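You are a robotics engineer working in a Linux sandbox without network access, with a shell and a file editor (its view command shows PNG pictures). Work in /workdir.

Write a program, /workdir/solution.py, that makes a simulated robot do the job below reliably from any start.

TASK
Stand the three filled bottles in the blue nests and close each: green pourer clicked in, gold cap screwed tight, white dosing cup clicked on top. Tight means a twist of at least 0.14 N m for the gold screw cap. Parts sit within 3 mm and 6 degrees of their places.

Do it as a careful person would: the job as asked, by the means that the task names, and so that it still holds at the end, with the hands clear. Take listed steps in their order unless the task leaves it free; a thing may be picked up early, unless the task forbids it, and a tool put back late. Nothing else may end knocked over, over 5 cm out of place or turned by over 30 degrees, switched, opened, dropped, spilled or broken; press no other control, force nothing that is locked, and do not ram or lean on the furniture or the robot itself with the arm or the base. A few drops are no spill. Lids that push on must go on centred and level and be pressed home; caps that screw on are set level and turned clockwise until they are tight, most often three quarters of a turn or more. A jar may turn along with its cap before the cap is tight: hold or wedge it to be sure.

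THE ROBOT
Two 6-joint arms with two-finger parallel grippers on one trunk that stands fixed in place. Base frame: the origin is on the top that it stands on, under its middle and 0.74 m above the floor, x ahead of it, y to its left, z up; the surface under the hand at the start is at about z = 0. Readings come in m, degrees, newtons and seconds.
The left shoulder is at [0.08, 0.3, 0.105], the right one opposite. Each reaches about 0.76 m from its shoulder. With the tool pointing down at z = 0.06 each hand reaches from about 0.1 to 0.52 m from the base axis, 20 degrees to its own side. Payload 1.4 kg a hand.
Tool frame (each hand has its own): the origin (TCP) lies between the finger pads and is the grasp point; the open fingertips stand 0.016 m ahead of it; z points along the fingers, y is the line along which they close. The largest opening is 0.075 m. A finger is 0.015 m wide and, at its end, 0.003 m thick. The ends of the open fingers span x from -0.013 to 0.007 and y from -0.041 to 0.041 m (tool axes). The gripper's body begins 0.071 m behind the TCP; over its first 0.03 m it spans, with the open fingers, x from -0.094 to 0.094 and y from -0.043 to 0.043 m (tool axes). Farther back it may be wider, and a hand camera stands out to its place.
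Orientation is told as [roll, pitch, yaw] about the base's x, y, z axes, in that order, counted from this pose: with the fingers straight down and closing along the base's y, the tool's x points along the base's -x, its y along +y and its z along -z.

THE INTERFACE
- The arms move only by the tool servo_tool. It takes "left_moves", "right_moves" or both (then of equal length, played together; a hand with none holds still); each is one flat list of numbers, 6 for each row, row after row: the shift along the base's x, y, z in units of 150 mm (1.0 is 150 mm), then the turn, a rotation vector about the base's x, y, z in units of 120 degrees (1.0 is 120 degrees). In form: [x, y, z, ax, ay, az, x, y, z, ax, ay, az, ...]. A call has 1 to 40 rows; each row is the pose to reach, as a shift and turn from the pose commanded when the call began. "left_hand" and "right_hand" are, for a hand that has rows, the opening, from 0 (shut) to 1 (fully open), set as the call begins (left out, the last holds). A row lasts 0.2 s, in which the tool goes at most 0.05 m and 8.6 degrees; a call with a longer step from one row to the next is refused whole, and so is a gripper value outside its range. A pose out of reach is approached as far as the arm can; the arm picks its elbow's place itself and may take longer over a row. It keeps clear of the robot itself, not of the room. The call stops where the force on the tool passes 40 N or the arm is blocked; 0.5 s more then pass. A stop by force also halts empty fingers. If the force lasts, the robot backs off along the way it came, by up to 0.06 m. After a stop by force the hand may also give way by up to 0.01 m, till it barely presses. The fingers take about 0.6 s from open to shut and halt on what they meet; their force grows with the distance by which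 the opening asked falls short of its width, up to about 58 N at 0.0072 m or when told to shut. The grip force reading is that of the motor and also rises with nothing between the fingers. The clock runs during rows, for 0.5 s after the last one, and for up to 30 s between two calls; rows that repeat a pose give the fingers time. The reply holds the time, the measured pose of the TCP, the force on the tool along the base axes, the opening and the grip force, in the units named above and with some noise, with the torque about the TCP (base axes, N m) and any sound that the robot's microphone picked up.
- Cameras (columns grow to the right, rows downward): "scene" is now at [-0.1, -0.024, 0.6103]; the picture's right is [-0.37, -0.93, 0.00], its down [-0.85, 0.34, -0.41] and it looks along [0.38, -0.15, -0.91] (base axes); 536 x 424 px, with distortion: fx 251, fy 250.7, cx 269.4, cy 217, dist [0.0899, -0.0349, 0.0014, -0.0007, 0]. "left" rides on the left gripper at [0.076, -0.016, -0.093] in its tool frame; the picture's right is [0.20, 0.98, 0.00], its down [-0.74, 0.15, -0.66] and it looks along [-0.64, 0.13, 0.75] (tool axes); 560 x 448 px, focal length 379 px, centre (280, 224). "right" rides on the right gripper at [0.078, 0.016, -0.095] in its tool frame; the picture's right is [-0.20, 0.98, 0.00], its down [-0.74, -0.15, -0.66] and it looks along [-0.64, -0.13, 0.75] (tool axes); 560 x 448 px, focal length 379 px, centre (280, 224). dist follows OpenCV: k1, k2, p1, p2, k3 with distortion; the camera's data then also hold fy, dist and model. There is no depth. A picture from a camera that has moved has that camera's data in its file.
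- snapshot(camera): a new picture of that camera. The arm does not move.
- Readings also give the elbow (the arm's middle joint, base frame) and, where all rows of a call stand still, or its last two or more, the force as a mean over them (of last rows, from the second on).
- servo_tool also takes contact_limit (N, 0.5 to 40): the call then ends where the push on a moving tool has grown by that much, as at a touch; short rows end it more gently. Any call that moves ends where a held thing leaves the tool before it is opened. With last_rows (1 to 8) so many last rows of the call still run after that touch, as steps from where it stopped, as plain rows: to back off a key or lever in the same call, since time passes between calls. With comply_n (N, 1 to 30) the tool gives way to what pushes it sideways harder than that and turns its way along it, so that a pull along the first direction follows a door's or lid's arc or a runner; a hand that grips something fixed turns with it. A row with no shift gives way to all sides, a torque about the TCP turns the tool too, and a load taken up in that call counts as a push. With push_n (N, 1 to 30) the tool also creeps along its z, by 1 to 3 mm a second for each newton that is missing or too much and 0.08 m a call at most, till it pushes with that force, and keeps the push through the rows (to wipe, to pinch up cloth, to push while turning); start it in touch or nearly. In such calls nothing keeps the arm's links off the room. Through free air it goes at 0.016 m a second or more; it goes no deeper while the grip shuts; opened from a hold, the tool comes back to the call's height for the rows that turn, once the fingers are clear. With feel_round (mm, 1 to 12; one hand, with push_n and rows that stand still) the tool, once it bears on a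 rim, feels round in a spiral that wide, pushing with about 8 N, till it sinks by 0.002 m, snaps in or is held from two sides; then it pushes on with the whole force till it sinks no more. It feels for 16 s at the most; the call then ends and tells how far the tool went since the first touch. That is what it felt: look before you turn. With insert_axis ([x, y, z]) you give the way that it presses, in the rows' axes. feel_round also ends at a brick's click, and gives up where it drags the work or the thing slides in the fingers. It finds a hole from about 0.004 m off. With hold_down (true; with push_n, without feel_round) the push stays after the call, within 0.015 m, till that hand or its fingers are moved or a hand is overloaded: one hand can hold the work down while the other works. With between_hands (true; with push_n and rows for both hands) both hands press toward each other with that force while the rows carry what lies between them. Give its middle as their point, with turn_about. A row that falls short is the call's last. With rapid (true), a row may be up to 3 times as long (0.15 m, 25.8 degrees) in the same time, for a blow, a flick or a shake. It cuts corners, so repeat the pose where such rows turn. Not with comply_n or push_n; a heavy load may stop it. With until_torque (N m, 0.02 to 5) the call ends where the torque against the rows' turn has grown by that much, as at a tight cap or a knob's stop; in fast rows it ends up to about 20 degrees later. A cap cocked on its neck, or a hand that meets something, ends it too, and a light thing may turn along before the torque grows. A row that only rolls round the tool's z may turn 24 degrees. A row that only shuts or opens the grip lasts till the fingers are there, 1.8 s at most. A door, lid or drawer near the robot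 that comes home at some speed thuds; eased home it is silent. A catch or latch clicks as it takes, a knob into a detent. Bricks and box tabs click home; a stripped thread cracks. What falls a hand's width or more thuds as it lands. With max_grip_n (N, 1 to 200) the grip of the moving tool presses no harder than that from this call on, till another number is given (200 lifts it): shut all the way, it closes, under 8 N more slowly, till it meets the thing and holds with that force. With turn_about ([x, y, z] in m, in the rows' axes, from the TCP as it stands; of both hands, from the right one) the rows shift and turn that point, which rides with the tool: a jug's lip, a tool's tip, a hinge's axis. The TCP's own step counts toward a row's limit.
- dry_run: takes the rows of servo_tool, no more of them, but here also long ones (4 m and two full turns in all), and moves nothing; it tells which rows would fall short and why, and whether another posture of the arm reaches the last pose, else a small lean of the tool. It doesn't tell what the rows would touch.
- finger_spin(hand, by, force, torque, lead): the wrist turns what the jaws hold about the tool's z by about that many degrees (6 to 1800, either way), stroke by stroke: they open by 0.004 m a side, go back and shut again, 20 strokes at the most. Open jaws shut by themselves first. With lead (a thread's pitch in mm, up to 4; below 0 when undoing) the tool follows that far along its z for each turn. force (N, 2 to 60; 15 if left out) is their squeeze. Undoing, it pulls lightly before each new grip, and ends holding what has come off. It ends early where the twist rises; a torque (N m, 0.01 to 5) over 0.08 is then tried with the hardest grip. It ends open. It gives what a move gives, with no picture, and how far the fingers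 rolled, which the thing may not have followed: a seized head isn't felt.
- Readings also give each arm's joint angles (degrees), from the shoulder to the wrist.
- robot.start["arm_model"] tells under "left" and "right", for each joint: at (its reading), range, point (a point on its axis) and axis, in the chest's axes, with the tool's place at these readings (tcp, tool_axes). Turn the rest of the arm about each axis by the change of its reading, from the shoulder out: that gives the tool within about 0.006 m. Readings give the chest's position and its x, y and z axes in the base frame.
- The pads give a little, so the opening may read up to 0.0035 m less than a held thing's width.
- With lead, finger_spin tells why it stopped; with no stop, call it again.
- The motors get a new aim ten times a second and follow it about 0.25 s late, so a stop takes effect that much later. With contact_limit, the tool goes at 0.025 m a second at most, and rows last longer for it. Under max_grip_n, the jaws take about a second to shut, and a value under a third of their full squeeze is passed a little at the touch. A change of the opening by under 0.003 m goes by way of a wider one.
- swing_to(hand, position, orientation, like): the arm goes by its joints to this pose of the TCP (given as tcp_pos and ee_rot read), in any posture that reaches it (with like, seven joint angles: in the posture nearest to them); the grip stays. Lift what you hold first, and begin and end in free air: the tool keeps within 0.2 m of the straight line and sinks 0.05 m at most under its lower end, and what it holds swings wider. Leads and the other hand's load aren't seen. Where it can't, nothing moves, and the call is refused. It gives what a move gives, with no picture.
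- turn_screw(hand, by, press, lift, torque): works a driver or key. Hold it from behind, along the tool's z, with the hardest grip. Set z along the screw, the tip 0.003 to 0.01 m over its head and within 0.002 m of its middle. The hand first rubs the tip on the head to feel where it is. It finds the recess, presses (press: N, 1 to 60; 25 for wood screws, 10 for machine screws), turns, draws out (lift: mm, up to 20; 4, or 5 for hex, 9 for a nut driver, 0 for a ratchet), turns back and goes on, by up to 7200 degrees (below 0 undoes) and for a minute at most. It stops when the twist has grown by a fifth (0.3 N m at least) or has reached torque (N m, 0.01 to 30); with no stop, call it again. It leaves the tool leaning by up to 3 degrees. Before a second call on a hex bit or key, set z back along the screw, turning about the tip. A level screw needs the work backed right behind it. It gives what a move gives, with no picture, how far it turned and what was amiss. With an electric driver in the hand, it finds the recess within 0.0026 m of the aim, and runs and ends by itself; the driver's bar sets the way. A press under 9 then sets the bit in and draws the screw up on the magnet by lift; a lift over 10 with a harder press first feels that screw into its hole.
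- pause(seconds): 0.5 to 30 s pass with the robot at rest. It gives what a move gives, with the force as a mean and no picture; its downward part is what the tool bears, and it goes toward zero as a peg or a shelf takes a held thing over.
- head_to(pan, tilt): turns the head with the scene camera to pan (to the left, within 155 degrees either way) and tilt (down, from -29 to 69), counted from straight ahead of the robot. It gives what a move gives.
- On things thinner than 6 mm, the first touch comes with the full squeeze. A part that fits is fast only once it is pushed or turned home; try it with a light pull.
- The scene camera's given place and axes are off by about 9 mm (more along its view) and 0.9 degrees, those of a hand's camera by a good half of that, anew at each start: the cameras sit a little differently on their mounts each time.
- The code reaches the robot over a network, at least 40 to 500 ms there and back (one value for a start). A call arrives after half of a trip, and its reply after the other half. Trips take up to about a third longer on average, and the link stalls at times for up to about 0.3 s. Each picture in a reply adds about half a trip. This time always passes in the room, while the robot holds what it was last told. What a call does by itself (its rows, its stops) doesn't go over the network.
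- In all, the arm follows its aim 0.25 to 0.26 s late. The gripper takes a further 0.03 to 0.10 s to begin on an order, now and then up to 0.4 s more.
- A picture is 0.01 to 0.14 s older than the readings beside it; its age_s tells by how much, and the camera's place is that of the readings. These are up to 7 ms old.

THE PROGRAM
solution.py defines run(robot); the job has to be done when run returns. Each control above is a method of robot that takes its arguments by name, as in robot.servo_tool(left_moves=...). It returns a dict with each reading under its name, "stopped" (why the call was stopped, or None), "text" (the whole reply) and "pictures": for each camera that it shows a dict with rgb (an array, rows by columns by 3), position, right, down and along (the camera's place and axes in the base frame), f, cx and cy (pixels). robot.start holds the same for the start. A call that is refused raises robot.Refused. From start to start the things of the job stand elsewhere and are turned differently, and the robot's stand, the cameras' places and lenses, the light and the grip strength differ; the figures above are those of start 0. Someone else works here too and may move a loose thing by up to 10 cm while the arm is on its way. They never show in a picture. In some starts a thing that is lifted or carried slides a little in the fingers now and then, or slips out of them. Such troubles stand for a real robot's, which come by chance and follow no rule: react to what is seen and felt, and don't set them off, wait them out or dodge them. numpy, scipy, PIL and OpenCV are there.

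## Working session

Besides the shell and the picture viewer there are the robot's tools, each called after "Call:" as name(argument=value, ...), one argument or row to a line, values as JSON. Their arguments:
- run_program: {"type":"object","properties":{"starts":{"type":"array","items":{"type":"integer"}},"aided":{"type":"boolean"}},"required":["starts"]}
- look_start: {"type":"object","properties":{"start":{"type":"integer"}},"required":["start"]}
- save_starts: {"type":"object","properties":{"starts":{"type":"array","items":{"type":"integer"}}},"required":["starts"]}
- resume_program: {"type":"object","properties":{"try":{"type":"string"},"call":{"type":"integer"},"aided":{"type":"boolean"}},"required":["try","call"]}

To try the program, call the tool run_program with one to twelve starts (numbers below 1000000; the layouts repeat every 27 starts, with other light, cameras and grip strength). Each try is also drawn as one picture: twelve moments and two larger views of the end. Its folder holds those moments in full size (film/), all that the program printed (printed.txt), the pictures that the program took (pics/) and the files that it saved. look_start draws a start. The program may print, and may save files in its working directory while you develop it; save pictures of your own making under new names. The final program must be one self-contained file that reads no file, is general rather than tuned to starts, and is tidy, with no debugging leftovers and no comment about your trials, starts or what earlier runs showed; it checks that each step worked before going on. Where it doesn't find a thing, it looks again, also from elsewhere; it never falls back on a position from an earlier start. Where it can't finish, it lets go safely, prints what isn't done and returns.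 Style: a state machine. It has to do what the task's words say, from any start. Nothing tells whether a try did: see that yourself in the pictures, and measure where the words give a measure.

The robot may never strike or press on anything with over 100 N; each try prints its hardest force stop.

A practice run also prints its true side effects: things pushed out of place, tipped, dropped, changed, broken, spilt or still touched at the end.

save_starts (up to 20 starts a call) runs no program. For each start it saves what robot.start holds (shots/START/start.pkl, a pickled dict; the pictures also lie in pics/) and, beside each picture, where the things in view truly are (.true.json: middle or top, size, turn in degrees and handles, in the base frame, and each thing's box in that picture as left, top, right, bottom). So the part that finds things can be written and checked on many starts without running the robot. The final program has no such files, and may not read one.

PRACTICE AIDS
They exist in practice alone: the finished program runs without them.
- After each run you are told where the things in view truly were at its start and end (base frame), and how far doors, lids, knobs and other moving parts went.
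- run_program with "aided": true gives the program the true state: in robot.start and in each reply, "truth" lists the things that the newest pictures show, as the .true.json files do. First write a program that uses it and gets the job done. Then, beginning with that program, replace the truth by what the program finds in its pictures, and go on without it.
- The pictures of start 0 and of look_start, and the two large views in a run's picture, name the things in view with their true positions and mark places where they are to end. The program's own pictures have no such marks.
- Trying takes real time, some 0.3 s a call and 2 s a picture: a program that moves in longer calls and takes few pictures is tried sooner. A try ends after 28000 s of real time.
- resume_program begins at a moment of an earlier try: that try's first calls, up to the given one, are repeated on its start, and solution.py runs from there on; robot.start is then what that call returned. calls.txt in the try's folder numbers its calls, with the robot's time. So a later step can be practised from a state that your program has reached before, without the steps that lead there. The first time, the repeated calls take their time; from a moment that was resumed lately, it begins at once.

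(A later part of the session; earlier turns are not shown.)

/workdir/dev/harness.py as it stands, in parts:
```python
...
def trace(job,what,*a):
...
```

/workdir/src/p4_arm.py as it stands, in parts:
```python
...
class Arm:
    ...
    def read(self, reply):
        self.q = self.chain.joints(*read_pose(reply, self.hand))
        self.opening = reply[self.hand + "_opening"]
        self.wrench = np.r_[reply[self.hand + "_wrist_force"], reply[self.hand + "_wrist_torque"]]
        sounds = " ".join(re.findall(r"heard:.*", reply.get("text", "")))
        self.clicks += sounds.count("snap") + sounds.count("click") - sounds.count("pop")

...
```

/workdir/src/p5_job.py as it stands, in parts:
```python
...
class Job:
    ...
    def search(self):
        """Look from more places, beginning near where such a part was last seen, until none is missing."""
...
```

Call:
run_program(
  starts=[120,121,122,123,124,125,126,127,128,130,133,134],
  aided=true,
)

```text
start 120: the program ran to its end; ended at 1131 s after 769 calls; force stops 0; side effects: none; picture: runs/038_start120/film.png
truly, at the start (base frame, m): filled amber bottle middle [0.199, -0.02, 0.047], turned -74.0 degrees; filled amber bottle middle [0.201, 0.105, 0.047], turned -132.0 degrees; filled amber bottle middle [0.104, -0.066, 0.047], turned -53.0 degrees; green pourer middle [0.016, -0.491, 0.013], turned -160.0 degrees; gold screw cap middle [0.078, -0.469, 0.016], turned -160.0 degrees; white dosing cup middle [0.14, -0.447, 0.017], turned -160.0 degrees; green pourer middle [0.038, -0.553, 0.013], turned -160.0 degrees; gold screw cap middle [0.1, -0.531, 0.016], turned -160.0 degrees; white dosing cup middle [0.162, -0.509, 0.017], turned -160.0 degrees; green pourer middle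 [0.06, -0.615, 0.013], turned -160.0 degrees; gold screw cap middle [0.122, -0.593, 0.016], turned -160.0 degrees; white dosing cup middle [0.184, -0.571, 0.017], turned -160.0 degrees; leaflet middle [0.481, -0.184, 0.133], turned -81.0 degrees; grey closure tray middle [0.1, -0.531, 0.006], turned -70.0 degrees
truly, at the end (base frame, m): filled amber bottle middle [0.195, -0.2, 0.055], turned -122.0 degrees; filled amber bottle middle [0.195, -0.1, 0.055], turned -135.0 degrees; filled amber bottle middle [0.195, -0.3, 0.055], turned -139.0 degrees; white dosing cup middle [0.195, -0.3, 0.103], turned -117.0 degrees; white dosing cup middle [0.195, -0.2, 0.103], turned -79.0 degrees; white dosing cup middle [0.195, -0.1, 0.103], turned -57.0 degrees; grey closure tray middle [0.1, -0.531, 0.006], turned -70.0 degrees; leaflet middle [0.481, -0.184, 0.133], turned -81.0 degrees
pick: stopped in row 10 (right hand): the held thing left the tool; the commanded pose is now the measured one
recover: the bottle has left the hand
All three bottles stand closed in their nests.

start 121: the program ran to its end; ended at 1038 s after 742 calls; force stops 0; side effects: none; picture: runs/038_start121/film.png
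truly, at the start (base frame, m): filled amber bottle middle [0.229, 0.013, 0.047], turned -74.0 degrees; filled amber bottle middle [0.104, 0.13, 0.047], turned -147.0 degrees; filled amber bottle middle [0.152, -0.002, 0.047], turned -108.0 degrees; green pourer middle [0.077, -0.459, 0.013], turned -173.0 degrees; gold screw cap middle [0.142, -0.451, 0.016], turned -173.0 degrees; white dosing cup middle [0.208, -0.443, 0.017], turned -173.0 degrees; green pourer middle [0.085, -0.525, 0.013], turned -173.0 degrees; gold screw cap middle [0.15, -0.516, 0.016], turned -173.0 degrees; white dosing cup middle [0.216, -0.508, 0.017], turned -173.0 degrees; green pourer middle [0.093, -0.59, 0.013], turned -173.0 degrees; gold screw cap middle [0.159, -0.582, 0.016], turned -173.0 degrees; white dosing cup middle [0.224, -0.574, 0.017], turned -173.0 degrees; grey closure tray middle [0.15, -0.516, 0.006], turned -83.0 degrees
truly, at the end (base frame, m): filled amber bottle middle [0.194, -0.1, 0.055], turned -136.0 degrees; filled amber bottle middle [0.195, -0.201, 0.055], turned -153.0 degrees; white dosing cup middle [0.196, -0.3, 0.103], turned -147.0 degrees; white dosing cup middle [0.195, -0.201, 0.103], turned -98.0 degrees; white dosing cup middle [0.194, -0.1, 0.103], turned -72.0 degrees; grey closure tray middle [0.15, -0.516, 0.006], turned -83.0 degrees; leaflet middle [0.419, -0.169, 0.133], turned -91.0 degrees
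All three bottles stand closed in their nests.

start 122: the program ran to its end; ended at 1182 s after 700 calls; force stops 0; side effects: none; picture: runs/038_start122/film.png
truly, at the start (base frame, m): filled amber bottle middle [0.196, -0.015, 0.047], turned -100.0 degrees; filled amber bottle middle [0.197, 0.092, 0.047], turned -92.0 degrees; filled amber bottle middle [0.125, -0.039, 0.047], turned -113.0 degrees; green pourer middle [0.073, -0.457, 0.013], turned -175.0 degrees; gold screw cap middle [0.139, -0.451, 0.016], turned -175.0 degrees; white dosing cup middle [0.204, -0.445, 0.017], turned -175.0 degrees; green pourer middle [0.079, -0.523, 0.013], turned -175.0 degrees; gold screw cap middle [0.145, -0.517, 0.016], turned -175.0 degrees; white dosing cup middle [0.211, -0.511, 0.017], turned -175.0 degrees; green pourer middle [0.085, -0.589, 0.013], turned -175.0 degrees; gold screw cap middle [0.151, -0.582, 0.016], turned -175.0 degrees; white dosing cup middle [0.217, -0.576, 0.017], turned -175.0 degrees; grey closure tray middle [0.145, -0.517, 0.006], turned -85.0 degrees
truly, at the end (base frame, m): filled amber bottle middle [0.195, -0.3, 0.055], turned 179.0 degrees; filled amber bottle middle [0.194, -0.1, 0.055], turned -133.0 degrees; white dosing cup middle [0.195, -0.3, 0.103], turned -147.0 degrees; white dosing cup middle [0.194, -0.1, 0.103], turned -74.0 degrees; grey closure tray middle [0.145, -0.517, 0.006], turned -85.0 degrees; leaflet middle [0.403, -0.271, 0.133], turned -96.0 degrees
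All three bottles stand closed in their nests.

start 123: the program ran to its end; ended at 1250 s after 847 calls; force stops 0; side effects: none; picture: runs/038_start123/film.png
truly, at the start (base frame, m): filled amber bottle middle [0.162, -0.018, 0.047], turned -84.0 degrees; filled amber bottle middle [0.047, 0.116, 0.047], turned -105.0 degrees; filled amber bottle middle [-0.055, -0.099, 0.047], turned -59.0 degrees; green pourer middle [0.119, -0.526, 0.013], turned 171.0 degrees; gold screw cap middle [0.184, -0.535, 0.016], turned 171.0 degrees; white dosing cup middle [0.249, -0.545, 0.017], turned 171.0 degrees; green pourer middle [0.109, -0.591, 0.013], turned 171.0 degrees; gold screw cap middle [0.174, -0.601, 0.016], turned 171.0 degrees; white dosing cup middle [0.239, -0.611, 0.017], turned 171.0 degrees; green pourer middle [0.099, -0.656, 0.013], turned 171.0 degrees; gold screw cap middle [0.164, -0.666, 0.016], turned 171.0 degrees; white dosing cup middle [0.23, -0.676, 0.017], turned 171.0 degrees; grey closure tray middle [0.174, -0.601, 0.006], turned -99.0 degrees
truly, at the end (base frame, m): filled amber bottle middle [0.145, -0.35, 0.055], turned 135.0 degrees; filled amber bottle middle [0.145, -0.25, 0.055], turned -91.0 degrees; filled amber bottle middle [0.145, -0.15, 0.055], turned -113.0 degrees; white dosing cup middle [0.145, -0.35, 0.103], turned 178.0 degrees; white dosing cup middle [0.145, -0.25, 0.103], turned -109.0 degrees; white dosing cup middle [0.145, -0.15, 0.103], turned -74.0 degrees; grey closure tray middle [0.174, -0.601, 0.006], turned -99.0 degrees; leaflet middle [0.412, -0.16, 0.133], turned -100.0 degrees
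approach: a pose is out of reach
All three bottles stand closed in their nests.

start 124: the program ran to its end; ended at 1137 s after 781 calls; force stops 0; side effects: none; picture: runs/038_start124/film.png
truly, at the start (base frame, m): filled amber bottle middle [0.15, 0.018, 0.047], turned 132.0 degrees; filled amber bottle middle [0.046, -0.093, 0.047], turned 41.0 degrees; filled amber bottle middle [0.33, 0.002, 0.047], turned 99.0 degrees; green pourer middle [0.292, 0.544, 0.013], turned 16.0 degrees; gold screw cap middle [0.228, 0.526, 0.016], turned 16.0 degrees; white dosing cup middle [0.164, 0.508, 0.017], turned 16.0 degrees; green pourer middle [0.274, 0.607, 0.013], turned 16.0 degrees; gold screw cap middle [0.21, 0.59, 0.016], turned 16.0 degrees; white dosing cup middle [0.147, 0.572, 0.017], turned 16.0 degrees; green pourer middle [0.256, 0.671, 0.013], turned 16.0 degrees; gold screw cap middle [0.193, 0.653, 0.016], turned 16.0 degrees; white dosing cup middle [0.129, 0.636, 0.017], turned 16.0 degrees; grey closure tray middle [0.21, 0.59, 0.006], turned 106.0 degrees
truly, at the end (base frame, m): filled amber bottle middle [0.155, 0.25, 0.055], turned -158.0 degrees; filled amber bottle middle [0.156, 0.151, 0.055], turned 89.0 degrees; white dosing cup middle [0.155, 0.25, 0.103], turned -62.0 degrees; white dosing cup middle [0.155, 0.35, 0.103], turned 0.0 degrees; white dosing cup middle [0.156, 0.151, 0.103], turned -109.0 degrees; grey closure tray middle [0.21, 0.59, 0.006], turned 106.0 degrees; leaflet middle [-0.144, 0.338, 0.133], turned 98.0 degrees; blue keeper plate middle [0.075, -0.88, 0.02], turned 94.0 degrees
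pick: stopped in row 11 (left hand): the held thing left the tool; the commanded pose is now the measured one
recover: the bottle has left the hand
All three bottles stand closed in their nests.

start 125: the program ran to its end; ended at 1077 s after 718 calls; force stops 0; side effects: none; picture: runs/038_start125/film.png
truly, at the start (base frame, m): filled amber bottle middle [0.147, -0.009, 0.047], turned -102.0 degrees; filled amber bottle middle [0.27, 0.098, 0.047], turned -135.0 degrees; filled amber bottle middle [0.234, 0.034, 0.047], turned -104.0 degrees; green pourer middle [0.018, -0.462, 0.013], turned -161.0 degrees; gold screw cap middle [0.081, -0.44, 0.016], turned -161.0 degrees; white dosing cup middle [0.143, -0.419, 0.017], turned -161.0 degrees; green pourer middle [0.04, -0.524, 0.013], turned -161.0 degrees; gold screw cap middle [0.102, -0.503, 0.016], turned -161.0 degrees; white dosing cup middle [0.165, -0.481, 0.017], turned -161.0 degrees; green pourer middle [0.062, -0.587, 0.013], turned -161.0 degrees; gold screw cap middle [0.124, -0.565, 0.016], turned -161.0 degrees; white dosing cup middle [0.186, -0.543, 0.017], turned -161.0 degrees; leaflet middle [0.453, -0.159, 0.133], turned -78.0 degrees; grey closure tray middle [0.102, -0.503, 0.006], turned -71.0 degrees
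truly, at the end (base frame, m): filled amber bottle middle [0.194, -0.3, 0.055], turned 177.0 degrees; filled amber bottle middle [0.194, -0.1, 0.055], turned -158.0 degrees; filled amber bottle middle [0.195, -0.2, 0.055], turned -136.0 degrees; white dosing cup middle [0.194, -0.3, 0.103], turned -99.0 degrees; white dosing cup middle [0.195, -0.2, 0.103], turned -78.0 degrees; white dosing cup middle [0.194, -0.1, 0.103], turned -52.0 degrees; grey closure tray middle [0.102, -0.503, 0.006], turned -71.0 degrees; leaflet middle [0.453, -0.159, 0.133], turned -78.0 degrees
All three bottles stand closed in their nests.

start 126: the program ran to its end; ended at 1146 s after 704 calls; force stops 0; side effects: none; picture: runs/038_start126/film.png
truly, at the start (base frame, m): filled amber bottle middle [0.288, -0.013, 0.047], turned -53.0 degrees; filled amber bottle middle [0.222, 0.021, 0.047], turned -90.0 degrees; filled amber bottle middle [0.228, 0.078, 0.047], turned -120.0 degrees; green pourer middle [0.105, -0.504, 0.013], turned -147.0 degrees; gold screw cap middle [0.16, -0.469, 0.016], turned -147.0 degrees; white dosing cup middle [0.216, -0.433, 0.017], turned -147.0 degrees; green pourer middle [0.14, -0.56, 0.013], turned -147.0 degrees; gold screw cap middle [0.196, -0.524, 0.016], turned -147.0 degrees; white dosing cup middle [0.251, -0.489, 0.017], turned -147.0 degrees; green pourer middle [0.175, -0.615, 0.013], turned -147.0 degrees; gold screw cap middle [0.231, -0.58, 0.016], turned -147.0 degrees; white dosing cup middle [0.287, -0.544, 0.017], turned -147.0 degrees; leaflet middle [0.499, -0.183, 0.133], turned -97.0 degrees; grey closure tray middle [0.196, -0.524, 0.006], turned -57.0 degrees
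truly, at the end (base frame, m): filled amber bottle middle [0.195, -0.201, 0.055], turned -89.0 degrees; filled amber bottle middle [0.196, -0.3, 0.055], turned 157.0 degrees; filled amber bottle middle [0.195, -0.1, 0.055], turned -158.0 degrees; white dosing cup middle [0.196, -0.3, 0.103], turned -122.0 degrees; white dosing cup middle [0.195, -0.1, 0.103], turned -61.0 degrees; grey closure tray middle [0.196, -0.524, 0.006], turned -57.0 degrees
All three bottles stand closed in their nests.

start 127: the program ran to its end; ended at 1041 s after 726 calls; force stops 0; side effects: none; picture: runs/038_start127/film.png
truly, at the start (base frame, m): filled amber bottle middle [0.32, -0.03, 0.047], turned -78.0 degrees; filled amber bottle middle [0.293, 0.051, 0.047], turned -130.0 degrees; filled amber bottle middle [0.056, -0.079, 0.047], turned -55.0 degrees; green pourer middle [0.033, -0.45, 0.013], turned 177.0 degrees; gold screw cap middle [0.099, -0.453, 0.016], turned 177.0 degrees; white dosing cup middle [0.165, -0.457, 0.017], turned 177.0 degrees; green pourer middle [0.03, -0.516, 0.013], turned 177.0 degrees; gold screw cap middle [0.096, -0.519, 0.016], turned 177.0 degrees; white dosing cup middle [0.162, -0.522, 0.017], turned 177.0 degrees; green pourer middle [0.027, -0.582, 0.013], turned 177.0 degrees; gold screw cap middle [0.092, -0.585, 0.016], turned 177.0 degrees; white dosing cup middle [0.158, -0.588, 0.017], turned 177.0 degrees; leaflet middle [0.417, -0.328, 0.133], turned -82.0 degrees; grey closure tray middle [0.096, -0.519, 0.006], turned -93.0 degrees
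truly, at the end (base frame, m): filled amber bottle middle [0.195, -0.2, 0.055], turned -136.0 degrees; filled amber bottle middle [0.195, -0.1, 0.055], turned -114.0 degrees; filled amber bottle middle [0.195, -0.299, 0.055], turned -72.0 degrees; white dosing cup middle [0.195, -0.299, 0.103], turned -141.0 degrees; white dosing cup middle [0.195, -0.2, 0.103], turned -90.0 degrees; white dosing cup middle [0.195, -0.1, 0.103], turned -60.0 degrees; grey closure tray middle [0.096, -0.519, 0.006], turned -93.0 degrees; leaflet middle [0.417, -0.328, 0.133], turned -82.0 degrees; blue keeper plate middle [0.275, 0.93, 0.02], turned -86.0 degrees
All three bottles stand closed in their nests.

start 128: the program ran to its end; ended at 1200 s after 745 calls; force stops 0; side effects: none; picture: runs/038_start128/film.png
truly, at the start (base frame, m): filled amber bottle middle [0.239, 0.087, 0.047], turned -99.0 degrees; filled amber bottle middle [0.17, 0.162, 0.047], turned -162.0 degrees; filled amber bottle middle [0.163, 0.093, 0.047], turned -107.0 degrees; green pourer middle [0.083, -0.453, 0.013], turned -178.0 degrees; gold screw cap middle [0.149, -0.45, 0.016], turned -178.0 degrees; white dosing cup middle [0.215, -0.447, 0.017], turned -178.0 degrees; green pourer middle [0.086, -0.519, 0.013], turned -178.0 degrees; gold screw cap middle [0.152, -0.516, 0.016], turned -178.0 degrees; white dosing cup middle [0.218, -0.513, 0.017], turned -178.0 degrees; green pourer middle [0.088, -0.584, 0.013], turned -178.0 degrees; gold screw cap middle [0.154, -0.582, 0.016], turned -178.0 degrees; white dosing cup middle [0.22, -0.579, 0.017], turned -178.0 degrees; grey closure tray middle [0.152, -0.516, 0.006], turned -88.0 degrees
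truly, at the end (base frame, m): filled amber bottle middle [0.195, -0.3, 0.055], turned -168.0 degrees; filled amber bottle middle [0.194, -0.2, 0.055], turned -158.0 degrees; white dosing cup middle [0.195, -0.3, 0.103], turned -150.0 degrees; white dosing cup middle [0.194, -0.2, 0.103], turned -104.0 degrees; grey closure tray middle [0.152, -0.516, 0.006], turned -88.0 degrees; leaflet middle [0.424, -0.225, 0.133], turned -87.0 degrees; blue keeper plate middle [0.275, 0.93, 0.02], turned -86.0 degrees
All three bottles stand closed in their nests.

start 130: the program ran to its end; ended at 1114 s after 740 calls; force stops 0; side effects: none; picture: runs/038_start130/film.png
truly, at the start (base frame, m): filled amber bottle middle [0.277, 0.053, 0.047], turned -94.0 degrees; filled amber bottle middle [0.282, 0.15, 0.047], turned -92.0 degrees; green pourer middle [0.075, -0.445, 0.013], turned -170.0 degrees; gold screw cap middle [0.14, -0.434, 0.016], turned -170.0 degrees; white dosing cup middle [0.205, -0.422, 0.017], turned -170.0 degrees; green pourer middle [0.087, -0.51, 0.013], turned -170.0 degrees; gold screw cap middle [0.152, -0.499, 0.016], turned -170.0 degrees; white dosing cup middle [0.216, -0.487, 0.017], turned -170.0 degrees; green pourer middle [0.098, -0.575, 0.013], turned -170.0 degrees; gold screw cap middle [0.163, -0.564, 0.016], turned -170.0 degrees; white dosing cup middle [0.228, -0.552, 0.017], turned -170.0 degrees; grey closure tray middle [0.152, -0.499, 0.006], turned -80.0 degrees
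truly, at the end (base frame, m): filled amber bottle middle [0.194, -0.2, 0.055], turned -133.0 degrees; filled amber bottle middle [0.194, -0.1, 0.055], turned -114.0 degrees; filled amber bottle middle [0.196, -0.3, 0.055], turned -133.0 degrees; white dosing cup middle [0.196, -0.3, 0.103], turned -146.0 degrees; white dosing cup middle [0.194, -0.2, 0.103], turned -101.0 degrees; white dosing cup middle [0.194, -0.1, 0.103], turned -74.0 degrees; grey closure tray middle [0.152, -0.499, 0.006], turned -80.0 degrees; leaflet middle [0.46, -0.21, 0.133], turned -84.0 degrees; blue keeper plate middle [0.275, 0.93, 0.02], turned -86.0 degrees
All three bottles stand closed in their nests.

start 133: the program ran to its end; ended at 1278 s after 784 calls; force stops 0; side effects: none; picture: runs/038_start133/film.png
truly, at the start (base frame, m): filled amber bottle middle [0.02, -0.474, 0.047], turned 102.0 degrees; filled amber bottle middle [0.116, -0.537, 0.047], turned 68.0 degrees; filled amber bottle middle [0.291, -0.412, 0.047], turned 106.0 degrees; green pourer middle [0.246, -0.048, 0.013], turned -16.0 degrees; gold screw cap middle [0.182, -0.029, 0.016], turned -16.0 degrees; white dosing cup middle [0.119, -0.011, 0.017], turned -16.0 degrees; green pourer middle [0.264, 0.016, 0.013], turned -16.0 degrees; gold screw cap middle [0.201, 0.034, 0.016], turned -16.0 degrees; white dosing cup middle [0.137, 0.052, 0.017], turned -16.0 degrees; green pourer middle [0.282, 0.079, 0.013], turned -16.0 degrees; gold screw cap middle [0.219, 0.098, 0.016], turned -16.0 degrees; white dosing cup middle [0.155, 0.116, 0.017], turned -16.0 degrees; grey closure tray middle [0.201, 0.034, 0.006], turned 74.0 degrees
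truly, at the end (base frame, m): filled amber bottle middle [0.154, -0.15, 0.055], turned -113.0 degrees; filled amber bottle middle [0.155, -0.35, 0.055], turned 104.0 degrees; filled amber bottle middle [0.154, -0.25, 0.055], turned 135.0 degrees; white dosing cup middle [0.155, -0.35, 0.103], turned -151.0 degrees; white dosing cup middle [0.154, -0.15, 0.103], turned -34.0 degrees; white dosing cup middle [0.154, -0.25, 0.103], turned -81.0 degrees; syrup bottle middle [0.13, 0.805, 0.048], turned 5.0 degrees; syrup bottle middle [0.205, 0.805, 0.048], turned 170.0 degrees; leaflet middle [-0.145, -0.378, 0.133], turned 96.0 degrees; syrup bottle middle [0.28, 0.805, 0.048], turned 30.0 degrees; syrup bottle middle [0.13, 0.88, 0.048], turned 65.0 degrees; syrup bottle middle [0.205, 0.88, 0.048], turned 100.0 degrees; syrup bottle middle [0.28, 0.88, 0.048], turned 125.0 degrees
All three bottles stand closed in their nests.

start 134: the program ran to its end; ended at 1020 s after 727 calls; force stops 0; side effects: none; picture: runs/038_start134/film.png
truly, at the start (base frame, m): filled amber bottle middle [0.25, -0.016, 0.047], turned -40.0 degrees; filled amber bottle middle [0.08, 0.139, 0.047], turned -158.0 degrees; filled amber bottle middle [0.161, -0.003, 0.047], turned -88.0 degrees; green pourer middle [0.157, -0.446, 0.013], turned 180.0 degrees; gold screw cap middle [0.223, -0.446, 0.016], turned 180.0 degrees; white dosing cup middle [0.289, -0.446, 0.017], turned 180.0 degrees; green pourer middle [0.157, -0.512, 0.013], turned 180.0 degrees; gold screw cap middle [0.223, -0.512, 0.016], turned 180.0 degrees; white dosing cup middle [0.289, -0.512, 0.017], turned 180.0 degrees; green pourer middle [0.157, -0.578, 0.013], turned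 180.0 degrees; gold screw cap middle [0.223, -0.578, 0.016], turned 180.0 degrees; white dosing cup middle [0.289, -0.578, 0.017], turned 180.0 degrees; grey closure tray middle [0.223, -0.512, 0.006], turned -90.0 degrees; leaflet middle [0.396, -0.074, 0.133], turned -92.0 degrees
truly, at the end (base frame, m): filled amber bottle middle [0.195, -0.099, 0.055], turned 135.0 degrees; filled amber bottle middle [0.194, -0.3, 0.055], turned 155.0 degrees; white dosing cup middle [0.194, -0.3, 0.103], turned -146.0 degrees; white dosing cup middle [0.195, -0.099, 0.103], turned -85.0 degrees; grey closure tray middle [0.223, -0.512, 0.006], turned -90.0 degrees
All three bottles stand closed in their nests.
```

```bash
cd /workdir; python dev/summ.py 038; for s in 120 124; do echo "-- $s"; grep -n -B4 -A12 "left the tool" runs/038_start$s/trace.txt | cut -d- -f2- | cut -c1-170; done; echo; grep -B6 -A8 "out of reach" runs/038_start123/trace.txt | cut -c1-170
```

```text
038_start120  B B B[rec][rec][search] B P P Pw Cs4TsTs Cs4TsTs Cs4TsTs D Dw D turn [540, 540, 541] net clicks 6
     !! pick: stopped in row 10 (right hand): the held thing left the tool; the commanded pose is now the measured one
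     !! recover: the bottle has left the hand
038_start121 [search] B B B P P P CsssTsTs Cs4TsTs Cww^sssTsTs Dww^ Dww D turn [540, 540, 540] net clicks 6
038_start122  B B Bw[search] P P P CsssTsTs CsssTsTs CsssTsTs D D Dww turn [540, 540, 540] net clicks 6
038_start123 [search] B B[rec] B(-30)w P P P Cs8TsTs Cs7TsTs CsssTsTs D D Dw turn [530, 540, 541] net clicks 6
     !! approach: a pose is out of reach
038_start124  B B B[rec][rec][search] B(-10)[search] P P P Cwws4TsTs Cws4TsTs Cs4TsTs Dw D D turn [541, 539, 540] net clicks 6
     !! pick: stopped in row 11 (left hand): the held thing left the tool; the commanded pose is now the measured one
     !! recover: the bottle has left the hand
038_start125 [search] B B B P P P Cws4TsTs Cs4TsTs Cs4TsTs D D D turn [539, 540, 540] net clicks 6
038_start126  B B B P P P[search] CsssTsTs CwwsssTsTs Cs4TsTs D D D turn [540, 540, 540] net clicks 6
038_start127  B B[search] B P P P CwsssTsTs CsssTsTs Cs4TsTs D Dw Dw turn [540, 540, 540] net clicks 6
038_start128 [search] B B B Pw P P CwsssTsTs[search] CwsssTsTs CsssTsTs D Dw Dw turn [540, 541, 539] net clicks 6
038_start130 [search] B B B(-20) P P P CsssTsTs Cs4TsTs Cs4TsTs Dw Dw Dw turn [533, 541, 540] net clicks 6
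038_start133  B B B P P P CsssTsTs CwwsssTsTs[search] CwsssTsTs D D[down][search] D Dww^w turn [539, 540, 540] net clicks 6
038_start134 [search] B B B(-30) P P P Cs4TsTs CsssTsTs CsssTsTs D D D turn [540, 540, 540] net clicks 6
-- 120
 123   178 == approach bottle tcp[ 201.  -203.1  128.6] bottle1 pourer3 cap3 cup3
 129   186 == pick bottle tcp[212.5 101.7 126.1] bottle1 pourer3 cap3 cup3
 131   189   grasp m0.98 s1.00 moved [ 1.4 -0.  -0.4] in tool [-3.1 -1.2 49.4] op 0.0602 yaw 0 pitch 0 r 0.428
 137   197   gripped m0.98 s0.63 moved [ 0.5 -0.  -0.2] in tool [ 1.3 -0.6 51.5] op 0.0343 yaw 0 pitch 0 r 0.431
55:!! pick: stopped in row 10 (right hand): the held thing left the tool; the commanded pose is now the measured one
 138   200 == recover bottle tcp[216.  103.  138.7] bottle0 pourer3 cap3 cup3
!! recover: the bottle has left the hand
 140   203 == recover bottle tcp[215.8 102.9 138.2] bottle0 pourer3 cap3 cup3
 143   206 == choose bottle tcp[215.2 104.  144.6] bottle0 pourer3 cap3 cup3
 143   206 == search bottle tcp[215.2 104.  144.6] bottle0 pourer3 cap3 cup3
 151   214 == approach bottle tcp[ 104.9 -133.9  160.7] bottle1 pourer3 cap3 cup3
 156   221 == pick bottle tcp[225.3  97.5 126.3] bottle1 pourer3 cap3 cup3
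 158   224   grasp m0.98 s1.00 moved [ 0.7  0.  -0.3] in tool [-3.4  0.2 48.7] op 0.0598 yaw -30 pitch 0 r 0.431
 164   232   gripped m0.99 s0.63 moved [ 1.2 -0.4 -0.1] in tool [-0.7 -0.4 48.3] op 0.034 yaw -30 pitch 0 r 0.433
 165   235 == carry bottle tcp[229.4  99.6 129.6] bottle0 pourer3 cap3 cup3
 170   242 == insert bottle tcp[ 203.4 -103.2  110.6] bottle0 pourer3 cap3 cup3
 171   242   target nest m0.95 s0.72 rel nest [-0.2 -0.6  0.4]
-- 124
 130   181 == approach bottle tcp[150.5 348.3 128.1] bottle1 pourer3 cap3 cup3
 143   192 == pick bottle tcp[ 34.3 -94.9 126.2] bottle1 pourer3 cap3 cup3
 145   195   grasp m0.94 s1.00 moved [0.1 0.3 2.2] in tool [-1.4  1.4 50. ] op 0.06 yaw 75 pitch 0 r 0.395
 149   201   gripped m0.98 s0.61 moved [0.9 1.6 0.2] in tool [ 0.7  0.6 48. ] op 0.0336 yaw 75 pitch 0 r 0.393
57:!! pick: stopped in row 11 (left hand): the held thing left the tool; the commanded pose is now the measured one
 150   204 == recover bottle tcp[ 40.8 -92.3 138.6] bottle0 pourer3 cap3 cup3
!! recover: the bottle has left the hand
 152   207 == recover bottle tcp[ 39.7 -93.5 138.8] bottle0 pourer3 cap3 cup3
 155   211 == choose bottle tcp[ 38.9 -94.5 151.5] bottle0 pourer3 cap3 cup3
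 155   211 == search bottle tcp[ 38.9 -94.5 151.5] bottle0 pourer3 cap3 cup3
 164   222 == approach bottle tcp[ 59.2 128.8 161.8] bottle1 pourer3 cap3 cup3
 169   229 == pick bottle tcp[ 38.6 -87.6 122.8] bottle1 pourer3 cap3 cup3
 171   231   grasp m0.83 s1.00 moved [1.  1.8 2.5] in tool [10.8  0.2 49.8] op 0.0602 yaw -15 pitch -10 r 0.389
 177   239   gripped m0.98 s0.66 moved [-0.6  0.7  0.3] in tool [ 9.1  0.2 49.1] op 0.0342 yaw -15 pitch -10 r 0.387
 178   242 == carry bottle tcp[ 39.2 -85.7 142. ] bottle0 pourer3 cap3 cup3
 184   250 == insert bottle tcp[145.6 150.4 114.2] bottle0 pourer3 cap3 cup3
 185   250   target nest m0.98 s0.74 rel nest [0.6 0.4 0.5]

 173   212   pressed 0.0 foot 7.8 off[-1.1 -0.1] F[0.  0.1 1.3] snaps 0
 174   214 == inspect bottle tcp[ 138.4 -247.3   57.9] bottle1 pourer3 cap3 cup3
 176   217   target nest m0.89 s0.72 rel nest [-0.3  0.4  1.2]
 176   217   mounted m1.00 [ 0.1  0.6 10.7] own [2.8 0.2 6.4] T[amber [0.145, -0.25, 0.055] yaw-90 tilt0 z0.008]
 176   217 == choose bottle tcp[ 139.5 -246.6  128.4] bottle1 pourer3 cap3 cup3
 176   217 == approach bottle tcp[ 139.5 -246.6  128.4] bottle1 pourer3 cap3 cup3
!! approach: a pose is out of reach
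 180   226 == recover bottle tcp[ -41.5 -101.7  132.5] bottle1 pourer3 cap3 cup3
 183   229 == choose bottle tcp[ -41.1 -102.2  149.4] bottle1 pourer3 cap3 cup3
 183   229 == approach bottle tcp[ -41.1 -102.2  149.4] bottle1 pourer3 cap3 cup3
 187   233 == pick bottle tcp[-62.  -93.5 125.6] bottle1 pourer3 cap3 cup3
 189   236   grasp m0.80 s1.00 moved [-0.2 -3.9  4.1] in tool [28.2  0.4 38.9] op 0.0606 yaw -29 pitch -30 r 0.242
 195   245   gripped m0.95 s0.72 moved [ 2.4 -1.3  0.7] in tool [25.6 -1.3 42.6] op 0.0341 yaw -29 pitch -30 r 0.238
 196   248 == carry bottle tcp[-57.7 -95.8 142.2] bottle0 pourer3 cap3 cup3
 202   256 == insert bottle tcp[ 136.2 -149.3  112.2] bottle0 pourer3 cap3 cup3
```

```bash
cd /workdir; for s in 123 130; do echo "-- $s"; awk '/== insert screw/{n++} n==1' runs/038_start$s/trace.txt | grep -v "target\|lower" | awk '/== choose/{exit} {print}' | cut -c1-190; done
```

```text
-- 123
 338   474 == insert screw cap tcp[ 138.2 -348.4  145.4] bottle0 pourer0 cap2 cup3
 339   474   align m0.80 err [0.2 1.1 8.1] held [ 0.8 -0.5 22.9] ax[-0.3  0.1] yaw -15 r 0.092 z 122.5 T[gold [0.143, -0.351, 0.134] yaw174 tilt1 z0.122]
 342   477   align m0.81 err [-0.6 -0.4  0.3] held [ 0.7 -0.5 22.9] ax[-0.3  0.1] yaw -16 r 0.092 z 114.2 T[gold [0.144, -0.349, 0.126] yaw175 tilt1 z0.114]
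 347   482   align m0.83 err [ 0.3  0.8 -0.5] held [ 0.7 -0.4 22.9] ax[-0.3  0.1] yaw -15 r 0.092 z 113.6 T[gold [0.144, -0.351, 0.125] yaw175 tilt1 z0.113]
 351   486   align m0.85 err [-0.2 -0.6 -0.2] held [ 0.7 -0.5 22.9] ax[-0.3  0.1] yaw -16 r 0.092 z 114.1 T[gold [0.144, -0.35, 0.126] yaw175 tilt1 z0.114]
 358   496   pressed 4.0 foot 94.1 off[-1.7 -0.2] F[ 0.2 -0.1  2.9] snaps 0
 359   497   pressed 4.0 foot 94.1 off[-1.7 -0.2] F[0.  0.  4.1] snaps 0
 360   498   pressed 0.0 foot 94.3 off[-1.3  0.1] F[-0.4  0.5 -1.6] snaps 0
 361   499 == inspect screw cap tcp[ 138.5 -349.   117.2] bottle0 pourer0 cap2 cup3
 363   501   mounted m0.72 [ 0.5  0.3 93.1] own [ 0.6  0.2 92.9] T[gold [0.145, -0.35, 0.106] yaw175 tilt0 z0.094]
 363   501 == screw screw cap tcp[ 139.7 -349.2  144.3] bottle0 pourer0 cap2 cup3
 371   504   range [ -5.4 -70.4]
 375   511   turned side 0 yaw -39 Tz -0.06 F[  0.5   0.1 -19. ] off [  -1.3    0.6 -110.6] op 0.0274 T rel 331 bottle 146 tilt 0 z 0.094
 377   514   turned side 0 yaw -100 Tz 0.02 F[  1.4  -0.7 -18.2] off [  -1.5    0.5 -110.2] op 0.0274 T rel 31 bottle 145 tilt 1 z 0.093
 380   518   turned side 9 yaw -100 Tz -0.01 F[ 0.9 -0.5  0.9] off [  -0.8    0.5 -112.4] op 0.0429 T rel 31 bottle 145 tilt 0 z 0.093
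 384   525   turned side 0 yaw -39 Tz 0.03 F[  0.7   0.8 -18. ] off [  -0.8    0.2 -110.4] op 0.0272 T rel 32 bottle 146 tilt 0 z 0.093
 386   529   turned side 0 yaw -100 Tz 0.08 F[  0.9  -1.7 -18.6] off [  -1.5    0.3 -110.2] op 0.0272 T rel 92 bottle 145 tilt 1 z 0.093
 389   532   turned side 9 yaw -100 Tz 0.01 F[ 0.  -0.5  0.1] off [  -0.4    0.6 -111.6] op 0.0434 T rel 92 bottle 145 tilt 0 z 0.093
 393   540   turned side 0 yaw -39 Tz -0.03 F[  1.6  -0.1 -19.2] off [  -0.6    0.3 -110.7] op 0.0269 T rel 92 bottle 145 tilt 0 z 0.093
 395   543   turned side 0 yaw -100 Tz 0.04 F[  0.3  -1.1 -18. ] off [  -1.4    0.  -110.7] op 0.0269 T rel 153 bottle 145 tilt 1 z 0.092
 398   547   turned side 9 yaw -100 Tz 0.03 F[-1.7  0.4  0.5] off [   0.2    0.7 -112.7] op 0.0428 T rel 153 bottle 145 tilt 0 z 0.092
 402   554   turned side 0 yaw -39 Tz 0.02 F[  1.7  -1.3 -14.6] off [  -0.7    1.1 -109.7] op 0.0273 T rel 153 bottle 145 tilt 0 z 0.092
 404   558   turned side 0 yaw -100 Tz 0.04 F[  0.9  -0.3 -14.7] off [  -1.7    0.4 -109.6] op 0.0273 T rel 215 bottle 145 tilt 1 z 0.091
 407   561   turned side 9 yaw -100 Tz -0.01 F[ 0.1 -0.1  0.9] off [  -0.2    1.  -111.2] op 0.0431 T rel 215 bottle 145 tilt 0 z 0.092
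 411   569   turned side 0 yaw -39 Tz -0.03 F[  2.6  -0.9 -16.3] off [  -1.6    0.8 -110.2] op 0.0274 T rel 214 bottle 145 tilt 0 z 0.092
 413   572   turned side 0 yaw -100 Tz 0.02 F[  0.7  -0.2 -16.7] off [  -2.2    0.1 -110.1] op 0.0274 T rel 275 bottle 145 tilt 1 z 0.091
 416   576   turned side 9 yaw -100 Tz -0.02 F[0.9 0.3 0.3] off [  -1.3    1.3 -111.7] op 0.043 T rel 276 bottle 145 tilt 0 z 0.091
 420   583   turned side 0 yaw -39 Tz -0.02 F[  3.5  -1.3 -17.1] off [  -1.1    1.  -109.9] op 0.027 T rel 276 bottle 145 tilt 0 z 0.091
 422   587   turned side 0 yaw -100 Tz 0.03 F[  0.6  -1.  -14.4] off [  -1.3    0.4 -109.8] op 0.027 T rel 336 bottle 144 tilt 1 z 0.09
 425   590   turned side 9 yaw -100 Tz 0.00 F[-0.2  0.8  1.3] off [  -0.4    1.7 -112. ] op 0.0431 T rel 336 bottle 144 tilt 0 z 0.091
 429   598   turned side 0 yaw -39 Tz 0.03 F[  2.   -1.  -17.7] off [  -1.2    0.7 -110.4] op 0.0269 T rel 336 bottle 144 tilt 0 z 0.091
 431   601   turned side 0 yaw -100 Tz 0.00 F[  1.2  -1.1 -15.2] off [  -1.7    0.6 -110.2] op 0.0266 T rel 38 bottle 144 tilt 1 z 0.09
 434   605   turned side 9 yaw -100 Tz 0.00 F[-0.5 -0.   0.4] off [  -0.4    1.  -111.8] op 0.0431 T rel 38 bottle 144 tilt 0 z 0.09
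 434   605 == tighten screw cap tcp[ 139.2 -348.6  113. ] bottle0 pourer0 cap2 cup3
 440   605   range [ -3.8 -73.8]
 444   605   range [-68.8 -68.8]
 448   605   range [-68.8 -68.8]
 452   617   turned side 1 yaw -35 Tz -0.02 F[  2.2 -15.2 -17.2] off [  -1.3   10.2 -110.1] op 0.0269 T rel 37 bottle 143 tilt 4 z 0.089
 454   629   turned side 1 yaw -105 Tz 0.06 F[  2.2 -14.2 -15.7] off [  -1.3   11.6 -110.9] op 0.0264 T rel 105 bottle 141 tilt 5 z 0.089
 457   634   turned side 9 yaw -105 Tz 0.01 F[-0.5  0.1 -0.3] off [  -0.5    0.5 -112.2] op 0.0426 T rel 106 bottle 142 tilt 0 z 0.09
 461   643   turned side 1 yaw -35 Tz 0.01 F[  1.9 -15.9 -19.3] off [  -2.    10.8 -110.9] op 0.0265 T rel 105 bottle 141 tilt 5 z 0.089
 462   653   halt ('stopped in row 26 (right hand): the torque grew by the amount asked; the commanded pose is now the measured one',)
 463   653   turned side 1 yaw -77 Tz 0.01 F[ 0.3 -1.2  1.3] off [  -1.9    6.8 -114.3] op 0.0265 T rel 141 bottle 136 tilt 4 z 0.089
 466   656   turned side 9 yaw -77 Tz 0.00 F[-1.4 -0.  -1.5] off [  -2.2    2.6 -112.1] op 0.0423 T rel 140 bottle 135 tilt 0 z 0.089
 470   663   turned side 1 yaw -70 Tz -0.04 F[  1.8 -15.4 -21.5] off [  -4.9   11.7 -109. ] op 0.0271 T rel 140 bottle 138 tilt 5 z 0.089
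 471   668   halt ('stopped in row 9 (right hand): the torque grew by the amount asked; the commanded pose is now the measured one',)
 472   668   turned side 1 yaw -80 Tz 0.00 F[ 1.3 -0.8 -0.1] off [  -6.     6.3 -113.8] op 0.0265 T rel 141 bottle 135 tilt 4 z 0.092
 475   671   turned side 9 yaw -80 Tz -0.01 F[-0.6  0.  -0.2] off [  -3.7    4.4 -109.5] op 0.0424 T rel 141 bottle 135 tilt 0 z 0.089
 475   671 == inspect screw cap tcp[ 143.3 -350.9  110.8] bottle0 pourer0 cap2 cup3
 477   673   mounted m0.77 [ 0.6 -0.1 87.8] own [ 0.6 -0.3 87.5] T[gold [0.146, -0.349, 0.101] yaw-6 tilt0 z0.089]
-- 130
 302   426 == insert screw cap tcp[ 204.3 -301.7  144.7] bottle0 pourer0 cap2 cup3
 303   426   align m0.71 err [ 1.4 -0.2  9.4] held [-0.4 -0.4 22.2] ax[0. 0.] yaw -15 r 0.144 z 122.5 T[gold [0.197, -0.301, 0.136] yaw-157 tilt1 z0.123]
 307   430   align m0.87 err [-0.5 -0.   0.3] held [-0.5 -0.3 22.1] ax[0. 0.] yaw -15 r 0.143 z 113.0 T[gold [0.195, -0.301, 0.126] yaw-156 tilt1 z0.114]
 312   437   pressed 4.0 foot 92.7 off[-0.7 -0.3] F[-0.1 -0.2  3.9] snaps 0
 313   438   pressed 4.0 foot 92.7 off[-0.7 -0.3] F[-1.1  0.4  4.3] snaps 0
 314   439   pressed 0.0 foot 92.9 off[-0.3  0.3] F[ 1.  -0.8  0. ] snaps 0
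 315   440 == inspect screw cap tcp[ 203.7 -301.2  114.7] bottle0 pourer0 cap2 cup3
 317   442   mounted m0.82 [ 0.   0.1 92.7] own [-0.2  0.2 93.1] T[gold [0.195, -0.299, 0.106] yaw-156 tilt0 z0.094]
 317   442 == screw screw cap tcp[ 204.  -301.8  143. ] bottle0 pourer0 cap2 cup3
 324   444   range [ 124.8 -130.2]
 328   454   turned side 0 yaw 94 Tz -0.01 F[  0.4   1.3 -21.2] off [  -1.6   -1.7 -111.6] op 0.0265 T rel 22 bottle -135 tilt 0 z 0.094
 330   463   turned side 0 yaw -99 Tz 0.06 F[ -0.5  -1.4 -17.1] off [  -1.6    1.6 -110.1] op 0.0265 T rel 214 bottle -137 tilt 0 z 0.092
 333   466   turned side 9 yaw -99 Tz -0.04 F[ 0.6 -0.4  0.6] off [   0.4    1.3 -111.7] op 0.0425 T rel 214 bottle -136 tilt 0 z 0.092
 337   478   turned side 0 yaw 94 Tz 0.02 F[  0.6  -1.6 -18.9] off [  -2.5   -1.8 -111.6] op 0.0269 T rel 214 bottle -135 tilt 0 z 0.092
 339   487   turned side 0 yaw -100 Tz 0.07 F[ -2.2  -1.4 -21.1] off [  -2.7    1.5 -110.2] op 0.0268 T rel 46 bottle -136 tilt 0 z 0.09
 342   490   turned side 9 yaw -100 Tz -0.01 F[-1.  -1.   0.5] off [  -0.7    1.1 -111.2] op 0.0427 T rel 46 bottle -136 tilt 0 z 0.091
 342   490 == tighten screw cap tcp[ 203.8 -302.2  111.1] bottle0 pourer0 cap2 cup3
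 348   490   range [  51.3 -133.7]
 352   490   range [-98.7 -98.7]
 356   490   range [-98.7 -98.7]
 360   504   turned side 1 yaw 37 Tz 0.10 F[  0.3 -12.3 -19.4] off [  -3.7    9.7 -112.9] op 0.0268 T rel 45 bottle -136 tilt 5 z 0.09
 362   512   turned side 1 yaw -37 Tz 0.16 F[  0.5 -15.3 -24.3] off [  -5.6   12.1 -112.6] op 0.0267 T rel 120 bottle -136 tilt 5 z 0.089
 365   518   turned side 9 yaw -37 Tz -0.01 F[-0.6  1.7 -1.1] off [  -2.9    0.8 -113. ] op 0.0424 T rel 121 bottle -136 tilt 0 z 0.09
 369   526   turned side 1 yaw 37 Tz 0.00 F[  1.9 -12.4 -18.1] off [  -3.4   11.2 -111.9] op 0.0268 T rel 121 bottle -135 tilt 6 z 0.089
 370   541   halt ('stopped in row 38 (right hand): the torque grew by the amount asked; the commanded pose is now the measured one',)
 371   541   turned side 1 yaw -34 Tz 0.08 F[-0.4 -0.7  0.7] off [  -1.6    7.2 -115.2] op 0.0268 T rel 191 bottle -134 tilt 4 z 0.092
 374   544   turned side 9 yaw -34 Tz 0.00 F[-1.9 -0.1 -2. ] off [  -4.4    4.  -110.4] op 0.0427 T rel 192 bottle -133 tilt 0 z 0.089
 378   551   turned side 1 yaw -34 Tz -0.02 F[  1.2 -17.  -20.1] off [  -5.9   12.2 -109. ] op 0.0268 T rel 191 bottle -134 tilt 5 z 0.088
 379   555   halt ('stopped in row 10 (right hand): the torque grew by the amount asked; the commanded pose is now the measured one',)
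 380   555   turned side 1 yaw -44 Tz 0.02 F[-0.3 -0.5  0.5] off [  -5.7    7.5 -114.4] op 0.0264 T rel 194 bottle -135 tilt 5 z 0.092
 383   558   turned side 9 yaw -44 Tz -0.01 F[-0.3  0.4 -0.7] off [  -4.1    2.7 -110. ] op 0.0422 T rel 195 bottle -135 tilt 0 z 0.089
 383   558 == inspect screw cap tcp[ 207.7 -302.2  109.9] bottle0 pourer0 cap2 cup3
 385   560   mounted m0.87 [ 0.1  0.  88.3] own [-0.2  0.5 89.1] T[gold [0.195, -0.299, 0.101] yaw30 tilt0 z0.089]
```

```bash
cd /workdir; cat > dev/stops.py <<'E'
import glob,re,sys,numpy as np
for d in sorted(sum((glob.glob(f'/workdir/runs/{a}*') for a in sys.argv[1:]),[])):
    try:L=open(d+'/trace.txt').read().split('\n')
    except OSError:continue
    o=''
    for l in L:
        if '== pick screw' in l:rel=None;tot=0;o+=' |';row=None
        m=re.search(r'halt.*row (\d+)',l)
        if m:row=m[1];b0=b;t0=tot
        m=re.search(r'turned side (-?\d).* T rel (\d+) bottle (-?\d+)',l)
        if m:
            r=int(m[2]);b=int(m[3])
            if rel is not None:tot+=(r-rel+45)%360-45
            rel=r
            if m[1]=='9' and row:o+=f' {t0}>{tot}(r{row} b{(b-b0+180)%360-180})';row=None
    print(d.split('/')[-1][9:],o)
E
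python dev/stops.py 036 038; grep "mounted" runs/038_start123/trace.txt runs/038_start130/trace.txt | grep -v dosing | cut -c10-170
```

```text
108  | 488>531(r25 b-1) 531>540(r11 b0) | | 483>534(r30 b-2) 534>540(r16 b-1) | 488>533(r26 b0) 533>541(r11 b-1)
109  | 489>531(r24 b0) 530>542(r13 b-1) | 476>540(r35 b1) 540>540(r9 b0) | 496>535(r23 b0) 535>540(r9 b-2)
110  | 468>534(r36 b-2) 533>540(r9 b-2) | 524>540(r11 b0) 541>540(r4 b-1) | 458>528(r37 b0) 528>539(r12 b-1)
111  | 520>539(r13 b0) 539>539(r5 b-1) | 473>531(r35 b-6) 531>540(r12 b-2) | 490>530(r24 b0) 531>539(r11 b-1)
112  | 509>538(r18 b-2) 538>541(r12 b-9) | 495>530(r21 b-1) 530>540(r11 b-1) | 492>532(r22 b1) 532>540(r11 b-1)
113  | 474>534(r33 b-1) 535>540(r9 b0) | 496>540(r27 b-3) 540>540(r4 b-1) | 526>540(r12 b-3) 540>540(r14 b0)
114  | 482>533(r30 b-1) 533>540(r11 b-2) | 468>530(r36 b-3) 530>540(r12 b-1) | 528>540(r9 b0) 540>540(r5 b-1)
115  | 526>539(r10 b-1) 539>539(r4 b0) | 523>540(r13 b0) 540>540(r11 b-1) | 486>532(r26 b0) 532>539(r10 b-1)
116  | 478>532(r30 b1) 531>540(r11 b-1) | 487>530(r24 b-1) 529>539(r10 b0) | 463>529(r36 b0) 530>540(r11 b-2)
117  | 483>535(r33 b-2) 534>540(r10 b-1) | 524>540(r11 b-1) 540>540(r4 b0) | 529>540(r9 b0) 540>540(r12 b-1)
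118  | 533>540(r7 b0) 540>540(r13 b-1) | 502>534(r20 b-1) 535>539(r16 b-1) | 502>533(r19 b0) 534>541(r10 b-1)
119  | 480>540(r33 b2) 541>540(r4 b-1) | 495>533(r23 b-2) 533>540(r10 b-1) | 472>527(r30 b0) 528>540(r13 b0)
120  | 535>540(r6 b-1) 540>540(r5 b0) | 518>534(r11 b-1) 534>540(r9 b0) | 516>536(r14 b0) 536>541(r17 b0)
121  | 464>528(r36 b-1) 528>540(r21 b-1) | 525>534(r10 b-3) 534>540(r8 b0) | 466>529(r38 b-1) 529>540(r13 b-1)
122  | 521>540(r13 b-1) 539>540(r4 b0) | 490>539(r34 b-7) 539>540(r6 b-1) | 483>540(r36 b-7) 539>540(r5 b-1)
123  | 494>529(r26 b-6) 529>530(r9 b-3) | 535>540(r7 b0) 540>540(r5 b0) | 524>538(r10 b0) 538>541(r6 b0)
124  | 495>531(r22 b-1) 532>541(r10 b-1) | 506>534(r18 b0) 534>539(r9 b-1) | 460>529(r37 b0) 529>540(r13 b-1)
125  | 508>534(r17 b-2) 533>539(r9 b-1) | 514>536(r15 b-1) 536>540(r8 b0) | 491>530(r22 b0) 530>540(r11 b-1)
126  | 480>530(r31 b0) 529>540(r13 b-1) | 473>529(r31 b0) 530>540(r12 b0) | 532>536(r5 b0) 536>540(r11 b0)
127  | 480>540(r33 b1) 540>540(r5 b-1) | 473>533(r34 b-2) 533>540(r9 b-1) | 528>540(r10 b0) 540>540(r5 b0)
128  | 487>540(r32 b-1) 540>540(r5 b-1) | 480>530(r28 b-1) 530>541(r12 b1) | 478>533(r31 b-1) 533>539(r10 b-1)
130  | 459>530(r38 b2) 529>533(r10 b-1) | 513>535(r14 b-1) 536>541(r8 b-1) | 506>532(r17 b-1) 532>540(r11 b-1)
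133  | 498>540(r23 b1) 540>539(r19 b-2) | 495>534(r24 b0) 534>540(r18 b-1) | 490>532(r25 b-1) 531>540(r11 b-1)
134  | 524>535(r9 b-1) 534>540(r8 b-2) | 481>540(r32 b2) 540>540(r5 b-1) | 464>533(r38 b-2) 533>540(r10 b0)
start123/trace.txt:  88   145   mounted m0.82 [1.3 0.4 7.7] own [ 1.5 -0.3  6.5] T[amber [0.145, -0.35, 0.055] yaw146 tilt0 z0.008]
start123/trace.txt: 176   217   mounted m1.00 [ 0.1  0.6 10.7] own [2.8 0.2 6.4] T[amber [0.145, -0.25, 0.055] yaw-90 tilt0 z0.008]
start123/trace.txt: 236   317   mounted m1.00 [ 0.5 -0.9  9.6] own [ 2.2 -0.   6.3] T[amber [0.145, -0.15, 0.055] yaw-109 tilt0 z0.008]
start123/trace.txt: 262   355   mounted m1.00 [ 0.6  0.3 91.9] own [ 1.  -0.4 90.7] T[pourer [0.145, -0.35, 0.101] yaw-158 tilt0 z0.092]
start123/trace.txt: 292   399   mounted m0.96 [-0.  0. 92.] own [ 1.   0.1 90.4] T[pourer [0.146, -0.25, 0.101] yaw-87 tilt0 z0.092]
start123/trace.txt: 323   448   mounted m1.00 [ 0.2 -0.3 91.9] own [ 0.9  0.1 90.7] T[pourer [0.145, -0.15, 0.101] yaw-55 tilt0 z0.092]
start123/trace.txt: 363   501   mounted m0.72 [ 0.5  0.3 93.1] own [ 0.6  0.2 92.9] T[gold [0.145, -0.35, 0.106] yaw175 tilt0 z0.094]
start123/trace.txt: 477   673   mounted m0.77 [ 0.6 -0.1 87.8] own [ 0.6 -0.3 87.5] T[gold [0.146, -0.349, 0.101] yaw-6 tilt0 z0.089]
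start123/trace.txt: 511   720   mounted m0.83 [ 0.  -0.1 93.4] own [ 0.4 -0.  92.8] T[gold [0.145, -0.251, 0.106] yaw-114 tilt0 z0.094]
start123/trace.txt: 612   875   mounted m0.77 [-0.   0.  88.7] own [ 0.3  0.1 88.2] T[gold [0.145, -0.25, 0.101] yaw65 tilt0 z0.089]
start123/trace.txt: 659   941   mounted m0.81 [ 0.2 -0.3 93.3] own [ 0.1 -0.4 93.6] T[gold [0.145, -0.15, 0.106] yaw-95 tilt0 z0.094]
start123/trace.txt: 731  1069   mounted m0.77 [ 0.6 -0.3 88.4] own [ 0.5 -0.6 89. ] T[gold [0.145, -0.15, 0.101] yaw81 tilt0 z0.089]
start130/trace.txt:  83   132   mounted m1.00 [0.2 0.4 9.5] own [ 2.1 -0.5  6.2] T[amber [0.196, -0.3, 0.055] yaw-134 tilt0 z0.008]
start130/trace.txt: 126   190   mounted m1.00 [ 0.  -0.1  8.2] own [1.2 0.1 6.3] T[amber [0.195, -0.2, 0.055] yaw-131 tilt0 z0.008]
start130/trace.txt: 172   248   mounted m0.98 [ 0.1 -0.3  7. ] own [0.7 0.1 6.4] T[amber [0.194, -0.1, 0.055] yaw-116 tilt0 z0.008]
start130/trace.txt: 215   303   mounted m1.00 [ 0.1  0.1 91.4] own [ 0.3 -0.  91.1] T[pourer [0.196, -0.3, 0.101] yaw-104 tilt0 z0.092]
start130/trace.txt: 255   354   mounted m0.99 [ 0.  -0.  91.3] own [ 0.3  0.  90.9] T[pourer [0.195, -0.2, 0.101] yaw-54 tilt0 z0.092]
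start130/trace.txt: 286   401   mounted m1.00 [ 0.  -0.1 91.3] own [ 0.1 -0.  91.2] T[pourer [0.194, -0.1, 0.101] yaw-49 tilt0 z0.092]
start130/trace.txt: 317   442   mounted m0.82 [ 0.   0.1 92.7] own [-0.2  0.2 93.1] T[gold [0.195, -0.299, 0.106] yaw-156 tilt0 z0.094]
start130/trace.txt: 385   560   mounted m0.87 [ 0.1  0.  88.3] own [-0.2  0.5 89.1] T[gold [0.195, -0.299, 0.101] yaw30 tilt0 z0.089]
start130/trace.txt: 417   602   mounted m0.85 [-0.   0.  92.6] own [-0.2 -0.  93. ] T[gold [0.195, -0.2, 0.106] yaw-115 tilt0 z0.094]
start130/trace.txt: 495   739   mounted m0.87 [ 0.  -0.  88.1] own [-0.2 -0.1 88.5] T[gold [0.194, -0.2, 0.101] yaw60 tilt0 z0.089]
start130/trace.txt: 535   793   mounted m0.89 [ 0.  -0.1 92.5] own [-0.2 -0.2 92.9] T[gold [0.196, -0.1, 0.106] yaw-95 tilt0 z0.094]
start130/trace.txt: 615   931   mounted m0.84 [ 0.1 -0.1 88.2] own [-0.2 -0.3 88.8] T[gold [0.195, -0.099, 0.101] yaw87 tilt0 z0.089]
```

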